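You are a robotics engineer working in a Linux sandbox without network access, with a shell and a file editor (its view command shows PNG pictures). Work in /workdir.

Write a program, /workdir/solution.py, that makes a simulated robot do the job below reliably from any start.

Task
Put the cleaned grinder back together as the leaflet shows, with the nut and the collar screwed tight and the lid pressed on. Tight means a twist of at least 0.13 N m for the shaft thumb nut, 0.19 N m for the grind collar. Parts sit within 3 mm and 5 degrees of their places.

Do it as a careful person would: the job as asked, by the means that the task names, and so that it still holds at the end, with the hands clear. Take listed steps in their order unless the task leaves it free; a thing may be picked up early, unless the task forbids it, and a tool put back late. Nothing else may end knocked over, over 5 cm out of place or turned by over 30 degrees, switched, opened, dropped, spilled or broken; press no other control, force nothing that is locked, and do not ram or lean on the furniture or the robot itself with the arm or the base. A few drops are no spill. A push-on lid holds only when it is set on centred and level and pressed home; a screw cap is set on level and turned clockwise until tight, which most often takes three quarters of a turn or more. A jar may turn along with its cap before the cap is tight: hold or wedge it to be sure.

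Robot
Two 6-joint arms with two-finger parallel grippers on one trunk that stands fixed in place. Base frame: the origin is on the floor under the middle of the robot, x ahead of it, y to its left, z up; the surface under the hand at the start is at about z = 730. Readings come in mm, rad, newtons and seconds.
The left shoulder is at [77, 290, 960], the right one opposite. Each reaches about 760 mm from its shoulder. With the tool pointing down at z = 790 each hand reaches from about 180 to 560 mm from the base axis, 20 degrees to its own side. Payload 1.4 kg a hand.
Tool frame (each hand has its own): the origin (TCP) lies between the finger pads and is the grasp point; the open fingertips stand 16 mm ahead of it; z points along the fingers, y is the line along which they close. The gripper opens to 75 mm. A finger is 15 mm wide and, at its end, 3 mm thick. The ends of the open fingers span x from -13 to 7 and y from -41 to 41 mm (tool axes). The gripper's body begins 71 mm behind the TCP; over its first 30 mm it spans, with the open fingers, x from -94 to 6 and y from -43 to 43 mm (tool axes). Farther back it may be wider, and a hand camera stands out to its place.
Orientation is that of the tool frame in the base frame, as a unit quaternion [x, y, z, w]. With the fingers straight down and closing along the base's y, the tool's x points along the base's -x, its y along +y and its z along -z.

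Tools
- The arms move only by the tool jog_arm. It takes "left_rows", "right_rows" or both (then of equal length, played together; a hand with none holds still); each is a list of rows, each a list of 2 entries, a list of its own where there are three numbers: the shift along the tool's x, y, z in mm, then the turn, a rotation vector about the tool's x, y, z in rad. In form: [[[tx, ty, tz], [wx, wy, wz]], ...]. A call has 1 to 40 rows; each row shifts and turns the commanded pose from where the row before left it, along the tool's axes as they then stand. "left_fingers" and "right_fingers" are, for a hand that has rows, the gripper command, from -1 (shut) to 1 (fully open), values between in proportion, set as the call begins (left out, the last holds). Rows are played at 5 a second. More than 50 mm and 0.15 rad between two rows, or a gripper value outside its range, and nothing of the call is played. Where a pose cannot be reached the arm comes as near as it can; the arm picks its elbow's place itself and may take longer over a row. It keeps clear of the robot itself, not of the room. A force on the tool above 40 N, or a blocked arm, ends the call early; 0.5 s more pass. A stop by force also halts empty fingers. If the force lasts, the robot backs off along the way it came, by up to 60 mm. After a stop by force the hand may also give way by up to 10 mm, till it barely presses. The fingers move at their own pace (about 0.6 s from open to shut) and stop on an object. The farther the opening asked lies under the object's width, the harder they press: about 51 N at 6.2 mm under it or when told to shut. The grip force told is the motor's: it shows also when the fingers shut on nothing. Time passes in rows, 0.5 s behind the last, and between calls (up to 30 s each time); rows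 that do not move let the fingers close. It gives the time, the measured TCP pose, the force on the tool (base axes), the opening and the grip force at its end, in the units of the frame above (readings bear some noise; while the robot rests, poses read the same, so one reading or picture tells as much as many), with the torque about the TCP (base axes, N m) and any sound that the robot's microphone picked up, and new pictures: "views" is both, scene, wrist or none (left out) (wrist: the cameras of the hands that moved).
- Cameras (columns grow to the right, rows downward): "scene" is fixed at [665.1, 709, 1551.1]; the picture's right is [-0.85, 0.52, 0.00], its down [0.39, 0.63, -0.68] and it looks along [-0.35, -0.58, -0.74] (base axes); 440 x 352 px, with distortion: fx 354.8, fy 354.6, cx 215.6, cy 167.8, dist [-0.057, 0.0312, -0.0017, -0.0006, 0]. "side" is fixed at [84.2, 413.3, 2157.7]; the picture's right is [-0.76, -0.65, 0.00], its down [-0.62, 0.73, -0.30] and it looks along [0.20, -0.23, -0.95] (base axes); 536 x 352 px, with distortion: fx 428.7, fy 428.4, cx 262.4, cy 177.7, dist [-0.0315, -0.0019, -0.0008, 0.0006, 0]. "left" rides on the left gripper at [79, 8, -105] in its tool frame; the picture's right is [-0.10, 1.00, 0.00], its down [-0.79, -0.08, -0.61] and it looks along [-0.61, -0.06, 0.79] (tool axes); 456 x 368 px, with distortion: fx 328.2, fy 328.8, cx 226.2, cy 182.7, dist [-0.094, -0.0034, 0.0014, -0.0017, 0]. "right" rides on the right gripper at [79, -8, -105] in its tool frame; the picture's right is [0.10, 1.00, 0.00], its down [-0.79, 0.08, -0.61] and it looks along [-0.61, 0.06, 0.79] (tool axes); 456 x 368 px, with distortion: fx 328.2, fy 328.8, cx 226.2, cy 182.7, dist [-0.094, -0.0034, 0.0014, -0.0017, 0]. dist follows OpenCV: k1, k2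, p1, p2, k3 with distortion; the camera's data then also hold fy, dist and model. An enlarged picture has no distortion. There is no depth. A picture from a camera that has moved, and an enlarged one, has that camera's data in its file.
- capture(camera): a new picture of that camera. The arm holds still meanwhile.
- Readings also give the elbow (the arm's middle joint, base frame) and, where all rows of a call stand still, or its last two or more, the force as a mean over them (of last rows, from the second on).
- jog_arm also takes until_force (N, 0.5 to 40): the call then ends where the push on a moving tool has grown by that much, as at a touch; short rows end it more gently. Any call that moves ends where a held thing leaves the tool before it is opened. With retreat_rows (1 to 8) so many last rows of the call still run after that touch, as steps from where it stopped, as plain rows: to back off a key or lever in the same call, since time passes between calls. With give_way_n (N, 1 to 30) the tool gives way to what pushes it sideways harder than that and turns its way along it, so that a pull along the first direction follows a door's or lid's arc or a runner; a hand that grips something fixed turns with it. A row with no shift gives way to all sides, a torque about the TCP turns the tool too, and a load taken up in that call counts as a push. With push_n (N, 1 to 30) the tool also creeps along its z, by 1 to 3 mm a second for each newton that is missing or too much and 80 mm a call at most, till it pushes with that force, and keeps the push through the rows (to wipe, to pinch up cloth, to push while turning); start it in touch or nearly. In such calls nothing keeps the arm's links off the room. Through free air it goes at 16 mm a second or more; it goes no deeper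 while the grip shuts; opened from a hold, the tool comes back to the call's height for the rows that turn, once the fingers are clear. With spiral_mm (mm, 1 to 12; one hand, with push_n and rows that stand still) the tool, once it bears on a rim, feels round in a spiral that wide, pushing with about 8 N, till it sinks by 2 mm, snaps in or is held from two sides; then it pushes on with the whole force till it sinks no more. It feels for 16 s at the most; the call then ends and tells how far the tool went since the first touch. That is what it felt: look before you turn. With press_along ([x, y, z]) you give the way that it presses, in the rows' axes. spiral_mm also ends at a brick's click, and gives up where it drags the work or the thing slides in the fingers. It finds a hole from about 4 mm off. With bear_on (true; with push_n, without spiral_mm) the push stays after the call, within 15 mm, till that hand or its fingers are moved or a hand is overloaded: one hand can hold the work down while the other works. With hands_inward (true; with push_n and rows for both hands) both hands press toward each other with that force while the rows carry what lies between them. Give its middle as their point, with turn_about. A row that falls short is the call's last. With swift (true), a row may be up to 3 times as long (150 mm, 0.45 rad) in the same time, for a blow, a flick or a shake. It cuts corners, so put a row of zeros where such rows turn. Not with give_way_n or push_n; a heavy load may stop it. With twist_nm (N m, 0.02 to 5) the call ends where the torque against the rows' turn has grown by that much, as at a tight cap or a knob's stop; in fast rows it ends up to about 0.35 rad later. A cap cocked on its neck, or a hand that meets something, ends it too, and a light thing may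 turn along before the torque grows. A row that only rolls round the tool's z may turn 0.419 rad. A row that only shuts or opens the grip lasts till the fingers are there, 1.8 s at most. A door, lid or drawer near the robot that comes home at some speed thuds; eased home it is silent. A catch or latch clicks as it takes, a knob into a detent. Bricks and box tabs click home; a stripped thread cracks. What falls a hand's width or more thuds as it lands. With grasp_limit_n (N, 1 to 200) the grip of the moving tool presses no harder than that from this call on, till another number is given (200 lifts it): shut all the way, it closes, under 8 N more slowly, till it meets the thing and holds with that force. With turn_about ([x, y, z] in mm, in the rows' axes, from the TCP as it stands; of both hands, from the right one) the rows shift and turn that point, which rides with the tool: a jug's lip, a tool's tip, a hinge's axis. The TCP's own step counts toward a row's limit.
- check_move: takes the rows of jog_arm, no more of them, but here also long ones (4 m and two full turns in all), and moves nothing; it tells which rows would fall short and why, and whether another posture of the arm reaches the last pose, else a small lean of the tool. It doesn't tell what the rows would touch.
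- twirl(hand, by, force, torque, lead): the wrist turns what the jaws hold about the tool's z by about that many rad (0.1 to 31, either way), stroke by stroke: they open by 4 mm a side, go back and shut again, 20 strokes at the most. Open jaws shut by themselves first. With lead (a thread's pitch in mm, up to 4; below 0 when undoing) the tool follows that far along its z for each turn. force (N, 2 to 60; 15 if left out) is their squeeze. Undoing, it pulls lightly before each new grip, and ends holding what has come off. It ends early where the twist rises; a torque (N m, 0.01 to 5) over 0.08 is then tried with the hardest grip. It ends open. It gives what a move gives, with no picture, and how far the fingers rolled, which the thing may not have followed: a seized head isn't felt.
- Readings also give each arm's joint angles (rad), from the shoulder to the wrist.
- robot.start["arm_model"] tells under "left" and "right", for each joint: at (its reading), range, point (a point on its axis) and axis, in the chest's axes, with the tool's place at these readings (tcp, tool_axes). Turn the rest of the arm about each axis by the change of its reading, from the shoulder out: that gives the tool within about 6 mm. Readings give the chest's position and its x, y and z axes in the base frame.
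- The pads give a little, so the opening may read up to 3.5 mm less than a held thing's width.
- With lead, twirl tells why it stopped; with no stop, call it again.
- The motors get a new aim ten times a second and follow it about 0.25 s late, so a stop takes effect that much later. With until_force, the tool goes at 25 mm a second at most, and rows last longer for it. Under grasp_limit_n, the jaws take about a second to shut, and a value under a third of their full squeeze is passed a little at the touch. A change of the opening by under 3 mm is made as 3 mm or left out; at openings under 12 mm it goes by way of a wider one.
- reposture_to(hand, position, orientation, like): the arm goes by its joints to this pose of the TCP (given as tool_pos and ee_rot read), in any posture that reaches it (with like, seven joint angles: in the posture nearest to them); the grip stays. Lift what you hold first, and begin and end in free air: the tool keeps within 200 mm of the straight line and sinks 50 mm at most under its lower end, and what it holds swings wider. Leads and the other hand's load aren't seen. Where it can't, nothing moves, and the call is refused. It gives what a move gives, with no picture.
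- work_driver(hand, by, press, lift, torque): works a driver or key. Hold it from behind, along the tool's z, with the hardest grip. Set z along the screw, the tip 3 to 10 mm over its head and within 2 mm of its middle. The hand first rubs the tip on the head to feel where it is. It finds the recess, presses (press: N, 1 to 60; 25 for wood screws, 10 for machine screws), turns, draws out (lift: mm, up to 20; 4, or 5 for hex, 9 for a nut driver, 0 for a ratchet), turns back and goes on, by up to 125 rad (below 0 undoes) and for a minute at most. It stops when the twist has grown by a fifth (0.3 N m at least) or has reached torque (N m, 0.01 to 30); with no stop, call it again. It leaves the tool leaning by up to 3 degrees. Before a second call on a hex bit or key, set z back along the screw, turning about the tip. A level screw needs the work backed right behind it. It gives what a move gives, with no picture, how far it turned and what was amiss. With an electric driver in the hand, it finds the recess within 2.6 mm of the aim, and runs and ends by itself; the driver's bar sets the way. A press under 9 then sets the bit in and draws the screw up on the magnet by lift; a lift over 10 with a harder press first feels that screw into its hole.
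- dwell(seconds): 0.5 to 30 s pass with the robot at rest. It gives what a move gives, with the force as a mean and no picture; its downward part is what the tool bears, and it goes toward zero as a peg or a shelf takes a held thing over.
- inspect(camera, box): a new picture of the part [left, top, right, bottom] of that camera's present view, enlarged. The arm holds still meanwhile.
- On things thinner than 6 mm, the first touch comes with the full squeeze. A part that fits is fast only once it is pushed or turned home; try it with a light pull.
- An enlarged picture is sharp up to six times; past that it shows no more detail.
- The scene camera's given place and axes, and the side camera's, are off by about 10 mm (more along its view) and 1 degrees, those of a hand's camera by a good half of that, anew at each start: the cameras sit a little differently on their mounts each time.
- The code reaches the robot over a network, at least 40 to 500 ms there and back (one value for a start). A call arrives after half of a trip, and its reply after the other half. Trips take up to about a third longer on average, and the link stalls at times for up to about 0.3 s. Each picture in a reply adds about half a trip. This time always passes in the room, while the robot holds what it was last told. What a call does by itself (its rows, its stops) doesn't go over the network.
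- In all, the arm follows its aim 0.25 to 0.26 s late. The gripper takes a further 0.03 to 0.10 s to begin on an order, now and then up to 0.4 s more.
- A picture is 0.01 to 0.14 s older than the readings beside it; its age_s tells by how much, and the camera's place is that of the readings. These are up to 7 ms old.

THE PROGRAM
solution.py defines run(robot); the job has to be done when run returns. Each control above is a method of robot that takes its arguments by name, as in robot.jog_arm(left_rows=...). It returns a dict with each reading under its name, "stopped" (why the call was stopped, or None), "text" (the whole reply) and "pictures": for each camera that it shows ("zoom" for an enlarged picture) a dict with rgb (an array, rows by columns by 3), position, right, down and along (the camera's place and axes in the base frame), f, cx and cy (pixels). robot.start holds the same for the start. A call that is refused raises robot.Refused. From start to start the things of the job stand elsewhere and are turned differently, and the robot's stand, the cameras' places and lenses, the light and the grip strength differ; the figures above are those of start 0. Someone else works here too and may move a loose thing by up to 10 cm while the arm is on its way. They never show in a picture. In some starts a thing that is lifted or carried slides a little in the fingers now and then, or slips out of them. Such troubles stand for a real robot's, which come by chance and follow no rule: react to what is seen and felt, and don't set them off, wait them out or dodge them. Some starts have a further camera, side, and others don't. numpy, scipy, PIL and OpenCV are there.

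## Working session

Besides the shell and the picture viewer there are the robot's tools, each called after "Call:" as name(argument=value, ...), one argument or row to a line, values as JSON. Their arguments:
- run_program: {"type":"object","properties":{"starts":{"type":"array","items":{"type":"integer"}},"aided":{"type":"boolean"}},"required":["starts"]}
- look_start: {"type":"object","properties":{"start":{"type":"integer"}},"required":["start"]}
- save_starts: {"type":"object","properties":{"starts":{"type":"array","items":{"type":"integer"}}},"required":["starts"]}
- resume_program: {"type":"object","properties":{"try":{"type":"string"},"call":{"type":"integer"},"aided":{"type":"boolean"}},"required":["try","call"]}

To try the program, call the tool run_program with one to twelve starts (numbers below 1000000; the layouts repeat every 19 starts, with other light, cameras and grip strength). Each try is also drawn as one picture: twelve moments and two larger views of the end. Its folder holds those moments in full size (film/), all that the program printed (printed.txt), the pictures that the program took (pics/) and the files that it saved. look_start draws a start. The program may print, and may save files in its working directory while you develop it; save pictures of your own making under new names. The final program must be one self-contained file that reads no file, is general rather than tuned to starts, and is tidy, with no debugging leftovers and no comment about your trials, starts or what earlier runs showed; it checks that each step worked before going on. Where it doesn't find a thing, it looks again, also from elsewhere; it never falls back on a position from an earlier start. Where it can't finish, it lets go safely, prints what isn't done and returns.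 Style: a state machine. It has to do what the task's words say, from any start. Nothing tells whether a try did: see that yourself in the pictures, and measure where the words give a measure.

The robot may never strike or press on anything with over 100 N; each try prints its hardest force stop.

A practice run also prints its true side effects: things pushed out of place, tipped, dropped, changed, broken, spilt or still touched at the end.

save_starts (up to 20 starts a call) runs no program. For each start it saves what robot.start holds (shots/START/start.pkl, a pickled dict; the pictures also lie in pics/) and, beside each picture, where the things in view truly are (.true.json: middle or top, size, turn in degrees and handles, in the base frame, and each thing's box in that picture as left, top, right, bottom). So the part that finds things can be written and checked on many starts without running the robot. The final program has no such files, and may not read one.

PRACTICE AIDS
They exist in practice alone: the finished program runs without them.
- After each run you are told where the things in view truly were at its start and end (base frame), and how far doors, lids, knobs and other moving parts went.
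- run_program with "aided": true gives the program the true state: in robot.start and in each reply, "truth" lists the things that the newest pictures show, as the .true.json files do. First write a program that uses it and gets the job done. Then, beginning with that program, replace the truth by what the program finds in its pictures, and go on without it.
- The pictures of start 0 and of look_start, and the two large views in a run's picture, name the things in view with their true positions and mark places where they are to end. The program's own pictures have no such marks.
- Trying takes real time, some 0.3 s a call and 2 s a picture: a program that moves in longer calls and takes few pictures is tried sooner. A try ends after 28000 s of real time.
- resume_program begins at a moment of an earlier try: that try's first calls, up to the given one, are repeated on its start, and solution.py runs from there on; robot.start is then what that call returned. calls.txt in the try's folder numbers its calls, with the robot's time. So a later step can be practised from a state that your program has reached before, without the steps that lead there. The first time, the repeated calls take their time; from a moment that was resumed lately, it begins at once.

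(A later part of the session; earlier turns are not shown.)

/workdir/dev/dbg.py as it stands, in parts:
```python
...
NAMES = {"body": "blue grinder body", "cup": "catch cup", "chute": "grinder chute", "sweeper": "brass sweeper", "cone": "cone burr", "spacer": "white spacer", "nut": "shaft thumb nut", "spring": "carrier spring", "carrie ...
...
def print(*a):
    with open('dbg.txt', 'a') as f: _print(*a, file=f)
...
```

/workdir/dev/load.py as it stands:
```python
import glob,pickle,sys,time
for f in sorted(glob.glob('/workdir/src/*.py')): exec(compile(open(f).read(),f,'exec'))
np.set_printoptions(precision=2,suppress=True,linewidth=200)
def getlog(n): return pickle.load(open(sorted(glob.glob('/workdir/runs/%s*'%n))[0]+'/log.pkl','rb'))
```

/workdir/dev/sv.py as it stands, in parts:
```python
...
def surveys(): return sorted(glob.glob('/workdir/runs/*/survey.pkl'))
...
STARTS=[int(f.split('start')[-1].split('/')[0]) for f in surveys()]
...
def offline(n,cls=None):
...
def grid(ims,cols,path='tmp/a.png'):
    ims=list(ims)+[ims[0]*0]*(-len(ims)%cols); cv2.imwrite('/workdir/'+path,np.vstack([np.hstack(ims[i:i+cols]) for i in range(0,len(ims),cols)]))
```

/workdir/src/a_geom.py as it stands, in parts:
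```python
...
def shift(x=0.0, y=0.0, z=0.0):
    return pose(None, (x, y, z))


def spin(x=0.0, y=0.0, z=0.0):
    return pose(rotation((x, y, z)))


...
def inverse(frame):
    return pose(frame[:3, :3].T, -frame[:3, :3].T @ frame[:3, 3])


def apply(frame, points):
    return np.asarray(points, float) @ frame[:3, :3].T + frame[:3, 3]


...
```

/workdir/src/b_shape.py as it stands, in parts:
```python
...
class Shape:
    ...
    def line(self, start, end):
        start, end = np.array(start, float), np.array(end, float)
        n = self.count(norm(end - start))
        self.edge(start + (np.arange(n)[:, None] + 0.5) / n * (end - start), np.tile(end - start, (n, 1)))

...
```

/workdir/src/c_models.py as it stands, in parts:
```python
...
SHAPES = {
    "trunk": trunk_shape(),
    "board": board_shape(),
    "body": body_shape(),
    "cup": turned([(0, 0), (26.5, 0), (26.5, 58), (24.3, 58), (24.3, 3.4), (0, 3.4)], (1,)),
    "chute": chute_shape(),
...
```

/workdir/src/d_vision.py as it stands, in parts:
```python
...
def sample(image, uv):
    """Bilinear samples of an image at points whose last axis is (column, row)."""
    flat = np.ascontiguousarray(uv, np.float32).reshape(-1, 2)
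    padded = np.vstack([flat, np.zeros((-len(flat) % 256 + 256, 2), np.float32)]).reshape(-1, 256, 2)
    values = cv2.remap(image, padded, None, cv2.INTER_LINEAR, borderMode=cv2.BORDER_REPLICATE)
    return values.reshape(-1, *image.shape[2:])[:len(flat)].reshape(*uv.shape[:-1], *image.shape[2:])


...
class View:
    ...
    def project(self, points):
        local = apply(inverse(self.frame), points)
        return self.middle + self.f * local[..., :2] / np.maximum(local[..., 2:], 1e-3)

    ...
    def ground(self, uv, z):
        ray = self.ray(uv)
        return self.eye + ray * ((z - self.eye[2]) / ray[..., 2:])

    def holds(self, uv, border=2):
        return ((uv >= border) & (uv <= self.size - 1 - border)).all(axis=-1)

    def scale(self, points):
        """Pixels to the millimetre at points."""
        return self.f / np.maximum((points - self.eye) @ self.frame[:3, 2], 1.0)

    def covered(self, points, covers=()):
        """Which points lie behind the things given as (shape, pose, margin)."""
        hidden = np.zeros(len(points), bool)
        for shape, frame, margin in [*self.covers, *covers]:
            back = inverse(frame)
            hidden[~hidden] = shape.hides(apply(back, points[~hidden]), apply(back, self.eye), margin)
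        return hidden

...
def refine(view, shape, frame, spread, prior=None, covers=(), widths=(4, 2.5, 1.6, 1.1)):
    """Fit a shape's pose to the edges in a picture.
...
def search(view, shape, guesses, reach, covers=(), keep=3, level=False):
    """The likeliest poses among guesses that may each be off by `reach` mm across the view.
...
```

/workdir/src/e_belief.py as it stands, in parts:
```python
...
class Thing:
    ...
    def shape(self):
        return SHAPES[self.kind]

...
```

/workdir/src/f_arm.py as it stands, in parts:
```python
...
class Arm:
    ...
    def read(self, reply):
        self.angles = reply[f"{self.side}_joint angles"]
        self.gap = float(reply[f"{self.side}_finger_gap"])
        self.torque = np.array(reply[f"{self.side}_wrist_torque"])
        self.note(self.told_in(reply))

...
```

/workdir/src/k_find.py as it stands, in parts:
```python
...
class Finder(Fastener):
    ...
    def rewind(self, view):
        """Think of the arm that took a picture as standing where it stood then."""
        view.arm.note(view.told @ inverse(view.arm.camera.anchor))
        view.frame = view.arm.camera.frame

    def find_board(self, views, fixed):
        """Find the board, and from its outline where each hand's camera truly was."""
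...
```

View /workdir/tmp/a.png

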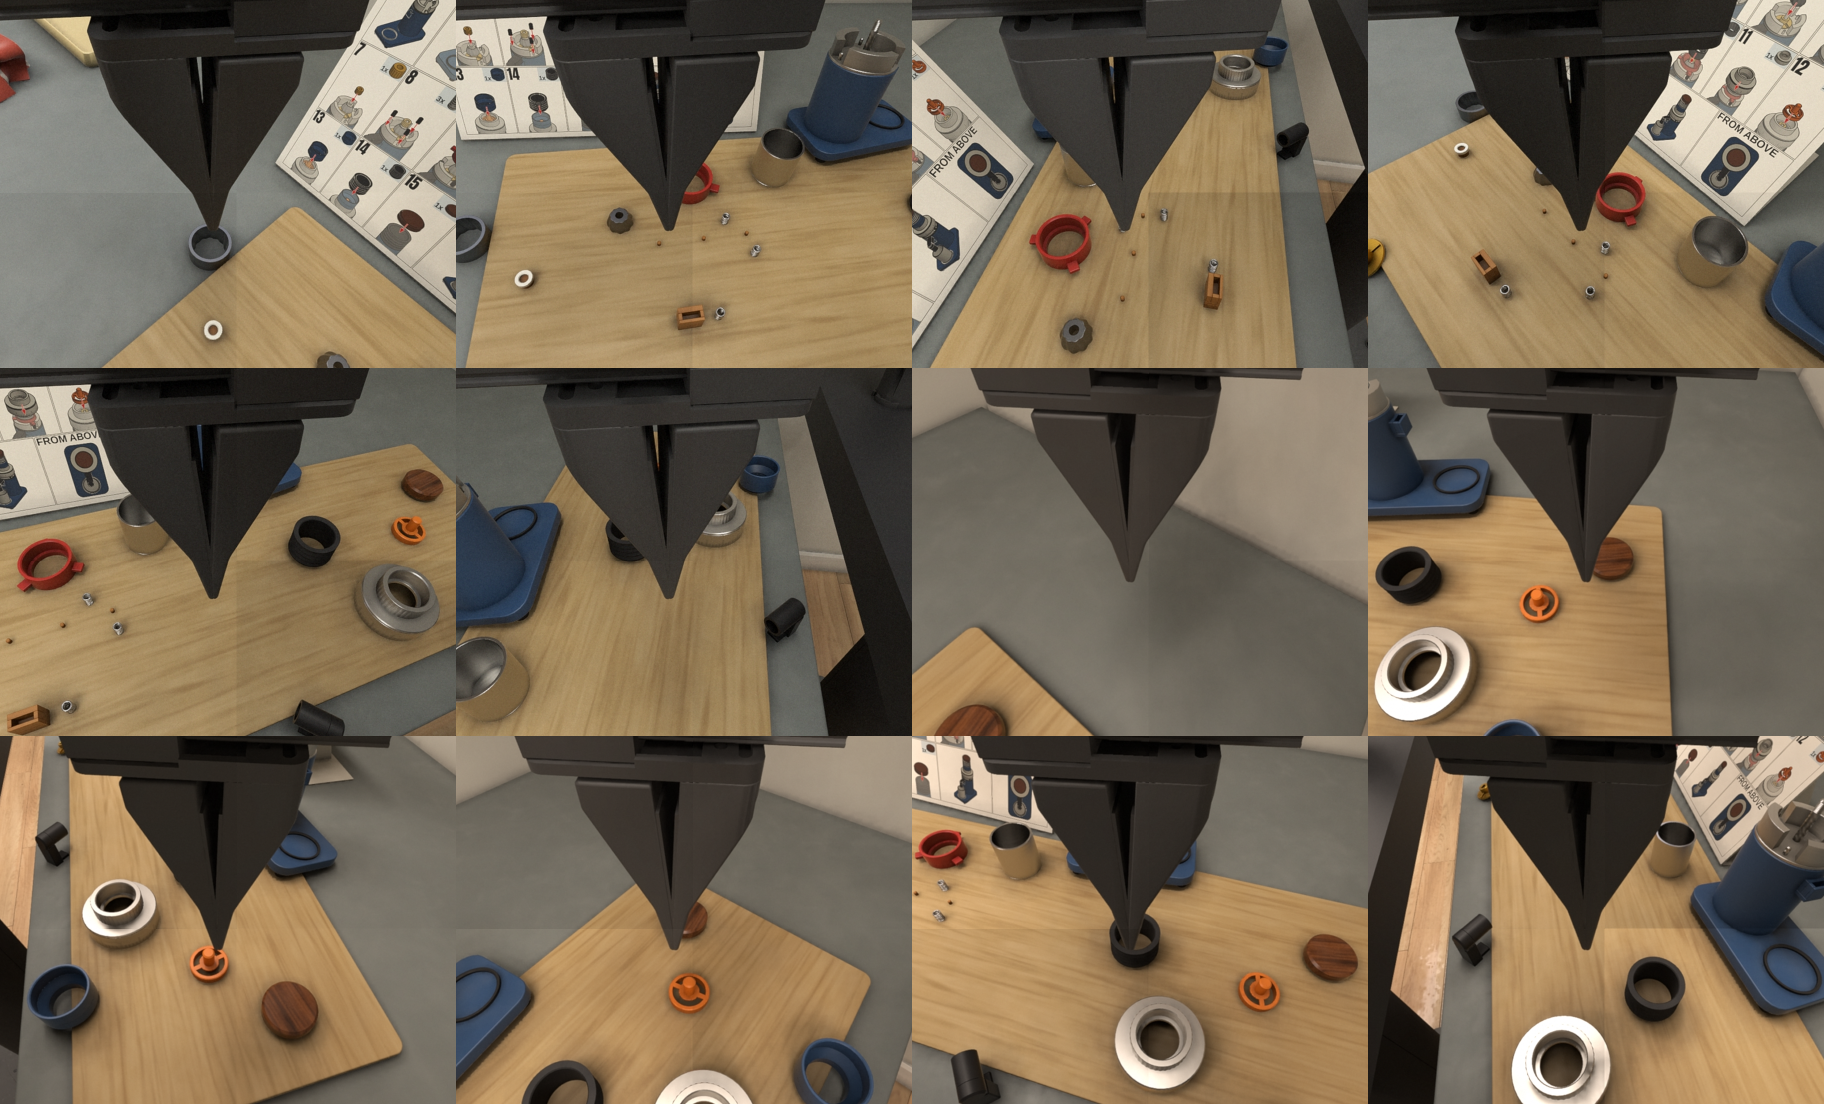

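```bash
cd /workdir; cat > tmp/v2.py <<'EOF'
exec(open('/workdir/dev/load.py').read())
import json
for n in range(19):
    out={}
    for f in glob.glob('/workdir/shots/%d/pics/*.true.json'%n):
        d=json.load(open(f)); d=d if isinstance(d,list) else d.get('things',d)
        for t in d: out[t['name']]=t
    sp=np.array(out['white spacer']['centre'])+(20,-375,-10)
    s='%2d board %s '%(n,sp[:2])
    for k,t in out.items():
        if any(w in k for w in ('leaflet','board','card','body')): s+=' | %s %s yaw %s tilt %s size %s'%(k[:10],(np.array(t['centre'])-sp*(1,1,0)).astype(int),t['yaw'],t['tilt'],t.get('size') if 'body' not in k else '')
    print(s)
    if n==0: print(list(out))
EOF
python3 tmp/v2.py
```

```text
 0 board [434.  -7.]  | blue grind [ 54  12 827] yaw 82.0 tilt 0 size 
['blue grinder body', 'catch cup', 'grinder chute', 'brass sweeper', 'cone burr', 'white spacer', 'carrier spring', 'red burr carrier', 'ring burr', 'orange bean guard', 'blue hopper', 'rubber bellows', 'shaft thumb nut', 'grind collar']
 1 board [497. -56.]  | blue grind [  9 -24 827] yaw 85.0 tilt 0 size 
 2 board [450.  -5.]  | blue grind [-114  -13  822] yaw -105.0 tilt 4 size 
 3 board [400.  95.]  | blue grind [-114  -18  822] yaw -86.0 tilt 4 size 
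 4 board [550.  -5.]  | blue grind [ -5 -12 827] yaw -114.0 tilt 0 size 
 5 board [500.  45.]  | blue grind [-23   0 827] yaw -90.0 tilt 0 size 
 6 board [ 400. -105.]  | blue grind [136 -82 822] yaw -54.0 tilt 4 size 
 7 board [345. -20.]  | blue grind [-32   0 827] yaw -91.0 tilt 0 size 
 8 board [400.  45.]  | blue grind [167 -76 822] yaw 8.0 tilt 7 size 
 9 board [ 450. -105.]  | blue grind [-23   0 827] yaw -90.0 tilt 0 size 
10 board [500.  -5.]  | blue grind [-23   0 827] yaw -90.0 tilt 0 size 
11 board [400.  -5.]  | blue grind [-23   0 827] yaw -90.0 tilt 0 size 
12 board [ 356. -108.]  | blue grind [-74 -30 827] yaw 86.0 tilt 0 size 
13 board [350.  -5.]  | blue grind [ 83  28 827] yaw 87.0 tilt 0 size 
14 board [400.  95.]  | blue grind [-79  -2 827] yaw -110.0 tilt 0 size 
15 board [449.  98.]  | blue grind [-15   0 827] yaw -89.0 tilt 0 size 
16 board [495.  23.]  | blue grind [-47 -59 827] yaw 7.0 tilt 0 size  | grinder pa [  6   0 749] yaw -89.0 tilt 0 size [840.0, 320.0, 38.0]
17 board [390.  -1.]  | blue grind [ 98 -36 827] yaw -122.0 tilt 8 size 
18 board [400.  -5.]  | blue grind [-23   0 827] yaw -90.0 tilt 0 size 
```

View /workdir/start0/pics/000_scene.png

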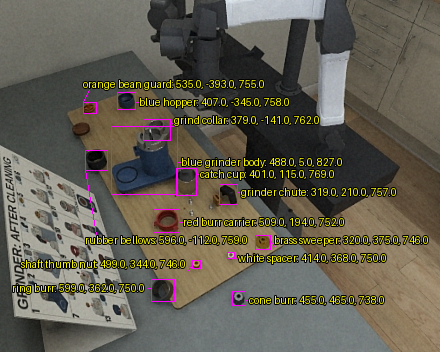

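```bash
cd /workdir; grep -h -i -o "[a-z ]*leaflet[^;]\{0,120\}" -r runs/*/printed.txt truth_all.txt 2>/dev/null | sort | uniq -c | sort -rn | head -20; cat > tmp/v3.py <<'EOF'
exec(open('/workdir/dev/sv.py').read())
for n in STARTS:
    d=pickle.load(open([f for f in surveys() if f.endswith('start%d/survey.pkl'%n)][-1],'rb'))
    sp=np.array([t for t in d['truth'] if 'spacer' in t['name']][0]['centre'])+(20,-375,-10)
    for t in d['truth']:
        if t['name'] not in NAMES.values(): print(n,t['name'],np.array(t['centre'])-sp*(1,1,0),t['yaw'],t['tilt'],t.get('size'))
EOF
python3 tmp/v3.py
```

```text
(no output)
```

```bash
cd /workdir; cat > tmp/v4.py <<'EOF'
exec(open('/workdir/dev/sv.py').read())
from scipy.optimize import minimize
ims=[]
for n in map(int,sys.argv[1].split(',')):
    b,views,fixed=offline(n); b.find_board(views,fixed)
    for v in views: b.rewind(v)
    B=b.board.frame
    if B[0,0]<0: B=B@spin(z=math.pi)
    S=np.stack(np.meshgrid(np.arange(-30,330,2.),np.arange(-100,650,2.),indexing='ij'),-1)
    def plane(p): return B@shift(p[0],300,-10)@spin(z=p[2])@spin(y=p[1])
    def tex(p,vs):
        P=apply(plane(p),np.dstack([0*S[...,0],S[...,1]-300,S[...,0]])); out=[]
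        for v in vs:
            uv=v.project(P); ok=v.holds(uv)&(apply(inverse(v.frame),P)[...,2]>30)
            g=sample(v.tone,uv); ok&=cv2.dilate(g.mean(axis=2),np.ones((9,9)))>500
            out.append((g,ok))
        return out
    def cost(p):
        T=tex(p,views[:5]+views[10:]); c=0;w=0
        T=[(cv2.GaussianBlur(g.mean(axis=2),(0,0),1.5)-cv2.GaussianBlur(g.mean(axis=2),(0,0),8),ok&(S[...,0]>10)) for g,ok in T]
        for (a,oa),(c2,ob) in itertools.combinations(T,2):
            m=oa&ob
            if m.sum()>800: c+=np.corrcoef(a[m],c2[m])[0,1]*m.sum(); w+=m.sum()
        return -c/max(w,1)
    best=min(((cost((x,l,0)),(x,l,0)) for x in range(160,240,8) for l in np.arange(0.3,0.9,0.06)))
    r=minimize(cost,best[1],method='Nelder-Mead',options=dict(initial_simplex=np.array(best[1])+np.vstack([np.zeros(3),np.diag([4,.03,.03])]),maxfev=120))
    print(n,B[:3,3],r.x,r.fun,flush=True)
    P=apply(plane(r.x),np.dstack([0*S[...,0],S[...,1]-300,S[...,0]]))
    row=[]
    for v in (views[1],views[3],fixed[0]):
        uv=v.project(P); im=(sample(v.rgb,uv)*v.holds(uv)[...,None]).astype(np.uint8)[::-1,::-1,::-1].copy()
        for y in range(-100,650,100): cv2.putText(im,str(y),(int((650-y)/2),10),0,.35,(0,0,255)); cv2.line(im,(int((650-y)/2),0),(int((650-y)/2),180),(0,0,255))
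        for s in range(0,330,100): cv2.line(im,(0,int((330-s)/2)),(375,int((330-s)/2)),(255,0,0))
        ims.append(im)
grid(ims,3)
EOF
timeout 550 python3 tmp/v4.py 8,7,0,13,2,17
```

```text
8 [400.18  44.84 740.  ] [184.2    0.53  -0.05] -0.6899044310004075
7 [334.55 -18.82 740.  ] [196.01   0.53   0.1 ] -0.6600585608882268
0 [443.    -2.86 740.  ] [233.48   0.54  -0.11] -0.7351385964421497
13 [354.96  -9.95 740.  ] [248.87   0.52  -0.14] -0.756161862690662
2 [448.13  -6.02 740.  ] [226.02   0.51   0.09] -0.7643834914896717
17 [391.18  -1.2  740.  ] [267.76   0.52   0.04] -0.6328255407008354
```

View /workdir/tmp/a.png

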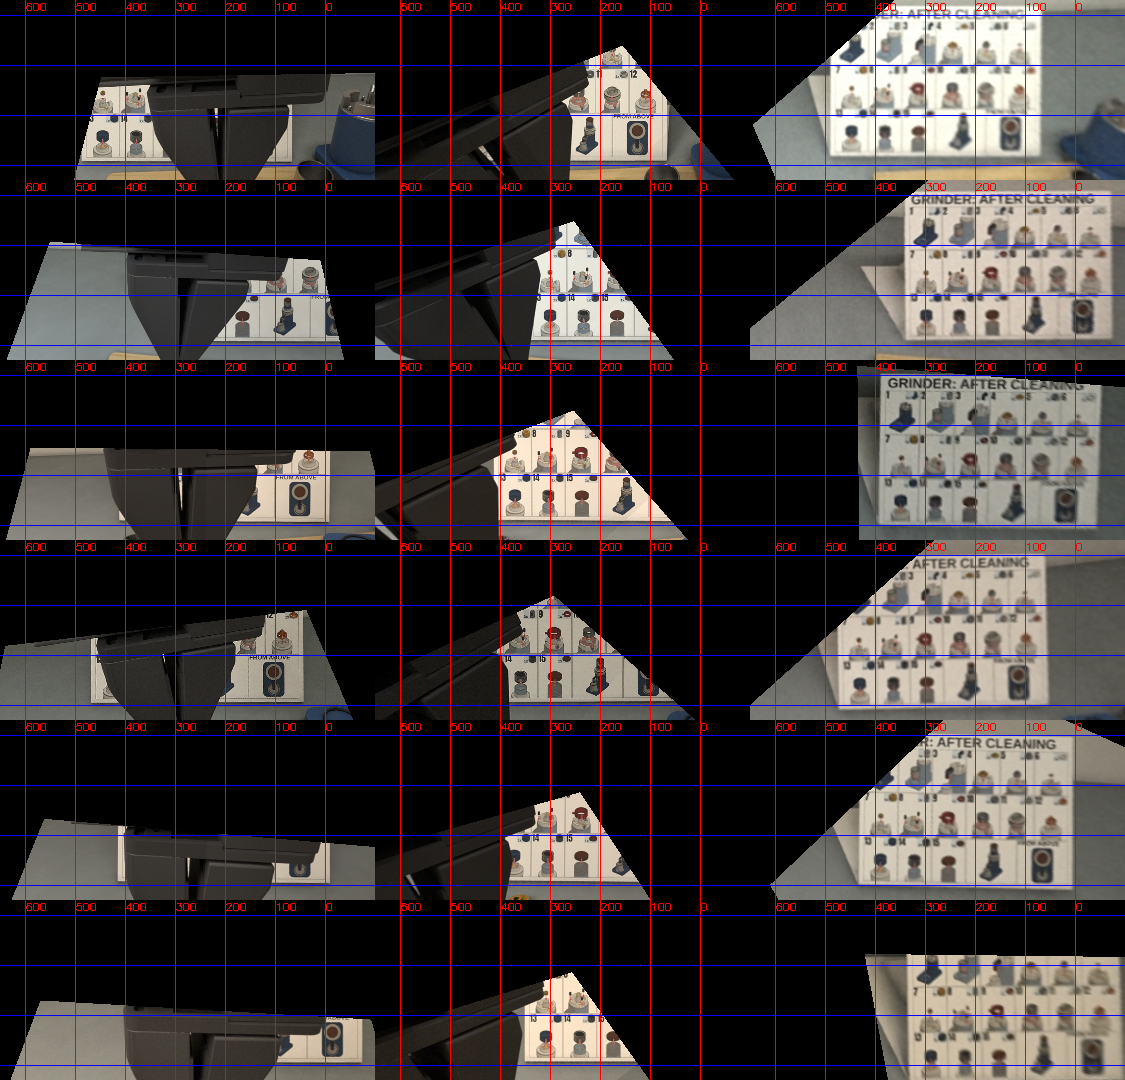

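```bash
cd /workdir; cat > tmp/v5.py <<'EOF'
exec(open('/workdir/dev/sv.py').read())
out={}
for n in STARTS:
    b,views,fixed=offline(n); b.find_board(views,fixed)
    B=b.board.frame; rows=[]
    for v in views:
        b.rewind(v); L=cv2.GaussianBlur(np.log(v.rgb.astype(np.float32)+8)*100,(0,0),1)
        def med(P):
            uv=v.project(P); uv=uv[v.holds(uv)&(apply(inverse(v.frame),P)[:,2]>30)]
            uv=uv[sample(v.open,uv)>.9] if len(uv) else uv
            return np.median(sample(L,uv),axis=0) if len(uv)>20 else np.full(3,np.nan)
        wood=med(apply(B,np.mgrid[-150:151:10,-410:411:10,:1].reshape(3,-1).T))
        P=np.mgrid[-200:181:10,-520:521:10,-10:-9].reshape(3,-1).T; P=P[(abs(P[:,0])>170)|(abs(P[:,1])>430)]
        tab=med(apply(B,P)); rows.append(np.r_[wood,tab-wood])
        for t in b.truth:
            k=[k for k,m in NAMES.items() if m==t['name']][0]; S=SHAPES[k]
            if t['tilt']>1 or k=='body': continue
            F=shift(*t['centre'])@shift(z=-(S.low[2]+S.high[2])/2); c=v.project(np.array(t['centre']))
            if not v.holds(c,40) or sample(v.open,c[None])[0]<.9 or v.scale(np.array(t['centre']))<1.3: continue
            G=search(v,S,[F@spin(z=a) for a in np.arange(0,S.period+.01,.15)],10,v.hands,keep=1)
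            if not G: continue
            f=refine(v,S,G[0],(3,3,1,.02,.02,.2),covers=v.hands)
            if f.score<.55: continue
            uv=v.project(apply(f.frame,S.points)); lo,hi=uv.min(0),uv.max(0)
            U=np.stack(np.meshgrid(np.linspace(lo[0],hi[0],24),np.linspace(lo[1],hi[1],24)),-1).reshape(-1,2); U=U[v.holds(U)]
            hid=v.covered(v.ground(U,700),[(S,f.frame,-.6)])&(sample(v.open,U)>.9)
            if hid.sum()>30: out.setdefault(k,[]).append(sample(L,U[hid])-wood)
    rows=np.array(rows); print(n,'wood L',np.nanmedian(rows[:6,:3],0).round(),'R',np.nanmedian(rows[6:,:3],0).round(),'table-wood',np.nanmedian(rows[:6,3:],0).round(),np.nanmedian(rows[6:,3:],0).round(),'sd',np.nanstd(rows[:,3:],0).round(),flush=True)
pickle.dump(out,open('tmp/cols.pkl','wb'))
M=np.array([(1/3,1/3,1/3),(1,-1,0),(0,1,-1)])
for k,a in out.items():
    m=np.array([np.median(x@M.T,0) for x in a]); al=np.vstack(a)@M.T
    print('%-8s n=%3d median lum,rg,gb'%(k,len(a)),np.median(m,0).round(),'sd of medians',m.std(0).round(),'pixel 10/90',np.percentile(al,10,axis=0).round(),np.percentile(al,90,axis=0).round())
EOF
timeout 570 python3 tmp/v5.py 2>&1 | grep -v Warn
```

```text
1 wood L [512. 495. 460.] R [493. 474. 443.] table-wood [-31. -11.  17.] [-31. -12.  14.] sd [12. 11. 11.]
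10 wood L [502. 487. 458.] R [503. 485. 456.] table-wood [-24.  -5.  21.] [-35. -16.  10.] sd [10. 10.  9.]
11 wood L [522. 506. 470.] R [503. 486. 456.] table-wood [-30. -12.  16.] [-31. -13.  14.] sd [11. 11. 11.]
13 wood L [497. 479. 444.] R [485. 468. 435.] table-wood [-31. -12.  17.] [-40. -21.   7.] sd [11. 11. 11.]
14 wood L [514. 491. 458.] R [489. 468. 435.] table-wood [-28.  -8.  17.] [-39. -20.   7.] sd [11. 10. 10.]
15 wood L [510. 489. 459.] R [494. 474. 437.] table-wood [-14.   1.  23.] [-36. -13.  17.] sd [12. 12. 10.]
18 wood L [500. 481. 446.] R [492. 473. 440.] table-wood [-33. -13.  14.] [-37. -17.  10.] sd [11. 11. 11.]
2 wood L [514. 494. 458.] R [487. 466. 432.] table-wood [-34. -17.  15.] [-38. -19.   9.] sd [11. 11. 10.]
3 wood L [514. 490. 452.] R [491. 469. 437.] table-wood [-34. -16.  12.] [-38. -18.   9.] sd [12. 11. 12.]
4 wood L [522. 501. 468.] R [518. 500. 464.] table-wood [-21.  -3.  24.] [-32. -14.  10.] sd [9. 9. 8.]
5 wood L [512. 495. 465.] R [502. 483. 451.] table-wood [-27.  -9.  14.] [-30. -11.  17.] sd [10. 10.  8.]
7 wood L [513. 498. 471.] R [514. 494. 465.] table-wood [-21.  -3.  21.] [-41. -22.   4.] sd [17. 17. 17.]
0 wood L [524. 503. 466.] R [503. 481. 442.] table-wood [-26.  -8.  20.] [-34. -14.  14.] sd [12. 12. 11.]
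17 wood L [523. 501. 462.] R [492. 472. 437.] table-wood [-36. -17.  11.] [-41. -21.   6.] sd [10.  9. 10.]
20 wood L [503. 486. 449.] R [491. 475. 441.] table-wood [-26.  -8.  22.] [-29. -11.  14.] sd [10. 10. 10.]
24 wood L [517. 498. 462.] R [500. 480. 444.] table-wood [-25.  -6.  19.] [-34. -15.  13.] sd [9. 8. 7.]
26 wood L [485. 470. 444.] R [482. 466. 436.] table-wood [-22.  -2.  27.] [-41. -21.   5.] sd [14. 13. 13.]
32 wood L [501. 482. 450.] R [492. 470. 437.] table-wood [-32. -13.  16.] [-42. -23.   5.] sd [8. 8. 8.]
6 wood L [511. 494. 463.] R [508. 486. 451.] table-wood [-22.  -3.  29.] [-34. -15.  12.] sd [12. 12. 13.]
8 wood L [512. 496. 460.] R [521. 498. 460.] table-wood [-37. -19.  11.] [-39. -20.   8.] sd [7. 7. 8.]
nut      n= 44 median lum,rg,gb [-43.   9.  57.] sd of medians [26.  7.  9.] pixel 10/90 [-127.    3.   42.] [ 3. 25. 98.]
cup      n= 69 median lum,rg,gb [-37. -10. -20.] sd of medians [21.  6. 11.] pixel 10/90 [-95. -16. -29.] [13.  2.  7.]
sweeper  n= 24 median lum,rg,gb [-1.  6. 57.] sd of medians [26.  8.  9.] pixel 10/90 [-90.  -5.  41.] [29. 21. 93.]
cone     n= 32 median lum,rg,gb [-73.  -7. -14.] sd of medians [17.  6. 10.] pixel 10/90 [-100.  -18.  -36.] [ 6.  1. -1.]
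spring   n=224 median lum,rg,gb [-13. -11. -23.] sd of medians [15.  3.  5.] pixel 10/90 [-63. -14. -28.] [ 19.  -4. -10.]
carrier  n= 80 median lum,rg,gb [-96.  80.  -4.] sd of medians [15.  6.  6.] pixel 10/90 [-141.   58.  -21.] [-41.  93.   8.]
spacer   n= 47 median lum,rg,gb [ 50. -15. -27.] sd of medians [17.  4.  5.] pixel 10/90 [  4. -19. -30.] [ 62.  -9. -18.]
ring     n= 36 median lum,rg,gb [-82.  -2.  -4.] sd of medians [11.  8. 13.] pixel 10/90 [-119.  -19.  -34.] [-17.   2.   3.]
collar   n= 74 median lum,rg,gb [ -7. -13. -25.] sd of medians [27.  2.  4.] pixel 10/90 [-54. -16. -29.] [61. -1. -2.]
hopper   n= 42 median lum,rg,gb [-82. -36. -56.] sd of medians [17.  2.  3.] pixel 10/90 [-137.  -46.  -64.] [-52. -21. -42.]
bellows  n= 64 median lum,rg,gb [-148.  -13.  -25.] sd of medians [18.  2.  4.] pixel 10/90 [-207.  -16.  -31.] [-81.  -7. -16.]
guard    n= 37 median lum,rg,gb [-41.  43.  53.] sd of medians [16.  3. 12.] pixel 10/90 [-103.   35.   31.] [-8. 53. 84.]
lid      n=  2 median lum,rg,gb [-73.  27.  11.] sd of medians [9. 0. 2.] pixel 10/90 [-98.  23.   4.] [-56.  30.  18.]
```

```bash
cd /workdir; cat > tmp/v6.py <<'EOF'
exec(open('/workdir/dev/sv.py').read())
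ims=[]
G=np.stack(np.meshgrid(np.arange(60,-130,-.5),np.arange(400,130,-.5),indexing='ij'),-1)
acc={z:[] for z in (0,6,28)}
for n in (8,13,2,17,11,3):
    b,views,fixed=offline(n); b.find_board(views,fixed); B=b.board.frame
    for v in views[:5]:
        b.rewind(v)
        if not v.placed: continue
        for z in acc:
            P=apply(B,np.dstack([G,np.full(G.shape[:2],z)])); uv=v.project(P); ok=v.holds(uv)&(sample(v.open,uv)>.9)
            im=sample(v.rgb,uv).astype(np.float32); im*=np.array([170,140,100])/np.median(im[ok],0) if ok.sum()>100 else 1; im[~ok]=np.nan; acc[z].append(im.astype(np.float16))
for z,a in acc.items():
    im=np.nan_to_num(np.nanmedian(np.array(a),0)).clip(0,255).astype(np.uint8)[...,::-1].copy()
    for y in range(140,400,20): cv2.putText(im,str(y),(int((400-y)*2)-10,10),0,.35,(0,0,0)); cv2.line(im,((400-y)*2,12),((400-y)*2,18),(0,0,0))
    for x in range(-120,60,20): cv2.putText(im,str(x),(10,int((60-x)*2)+3),0,.35,(0,0,0)); cv2.line(im,(0,(60-x)*2),(8,(60-x)*2),(0,0,0))
    ims.append(im)
grid(ims,3)
EOF
timeout 570 python3 tmp/v6.py 2>&1 | grep -v Warn
```

```text
(no output)
```

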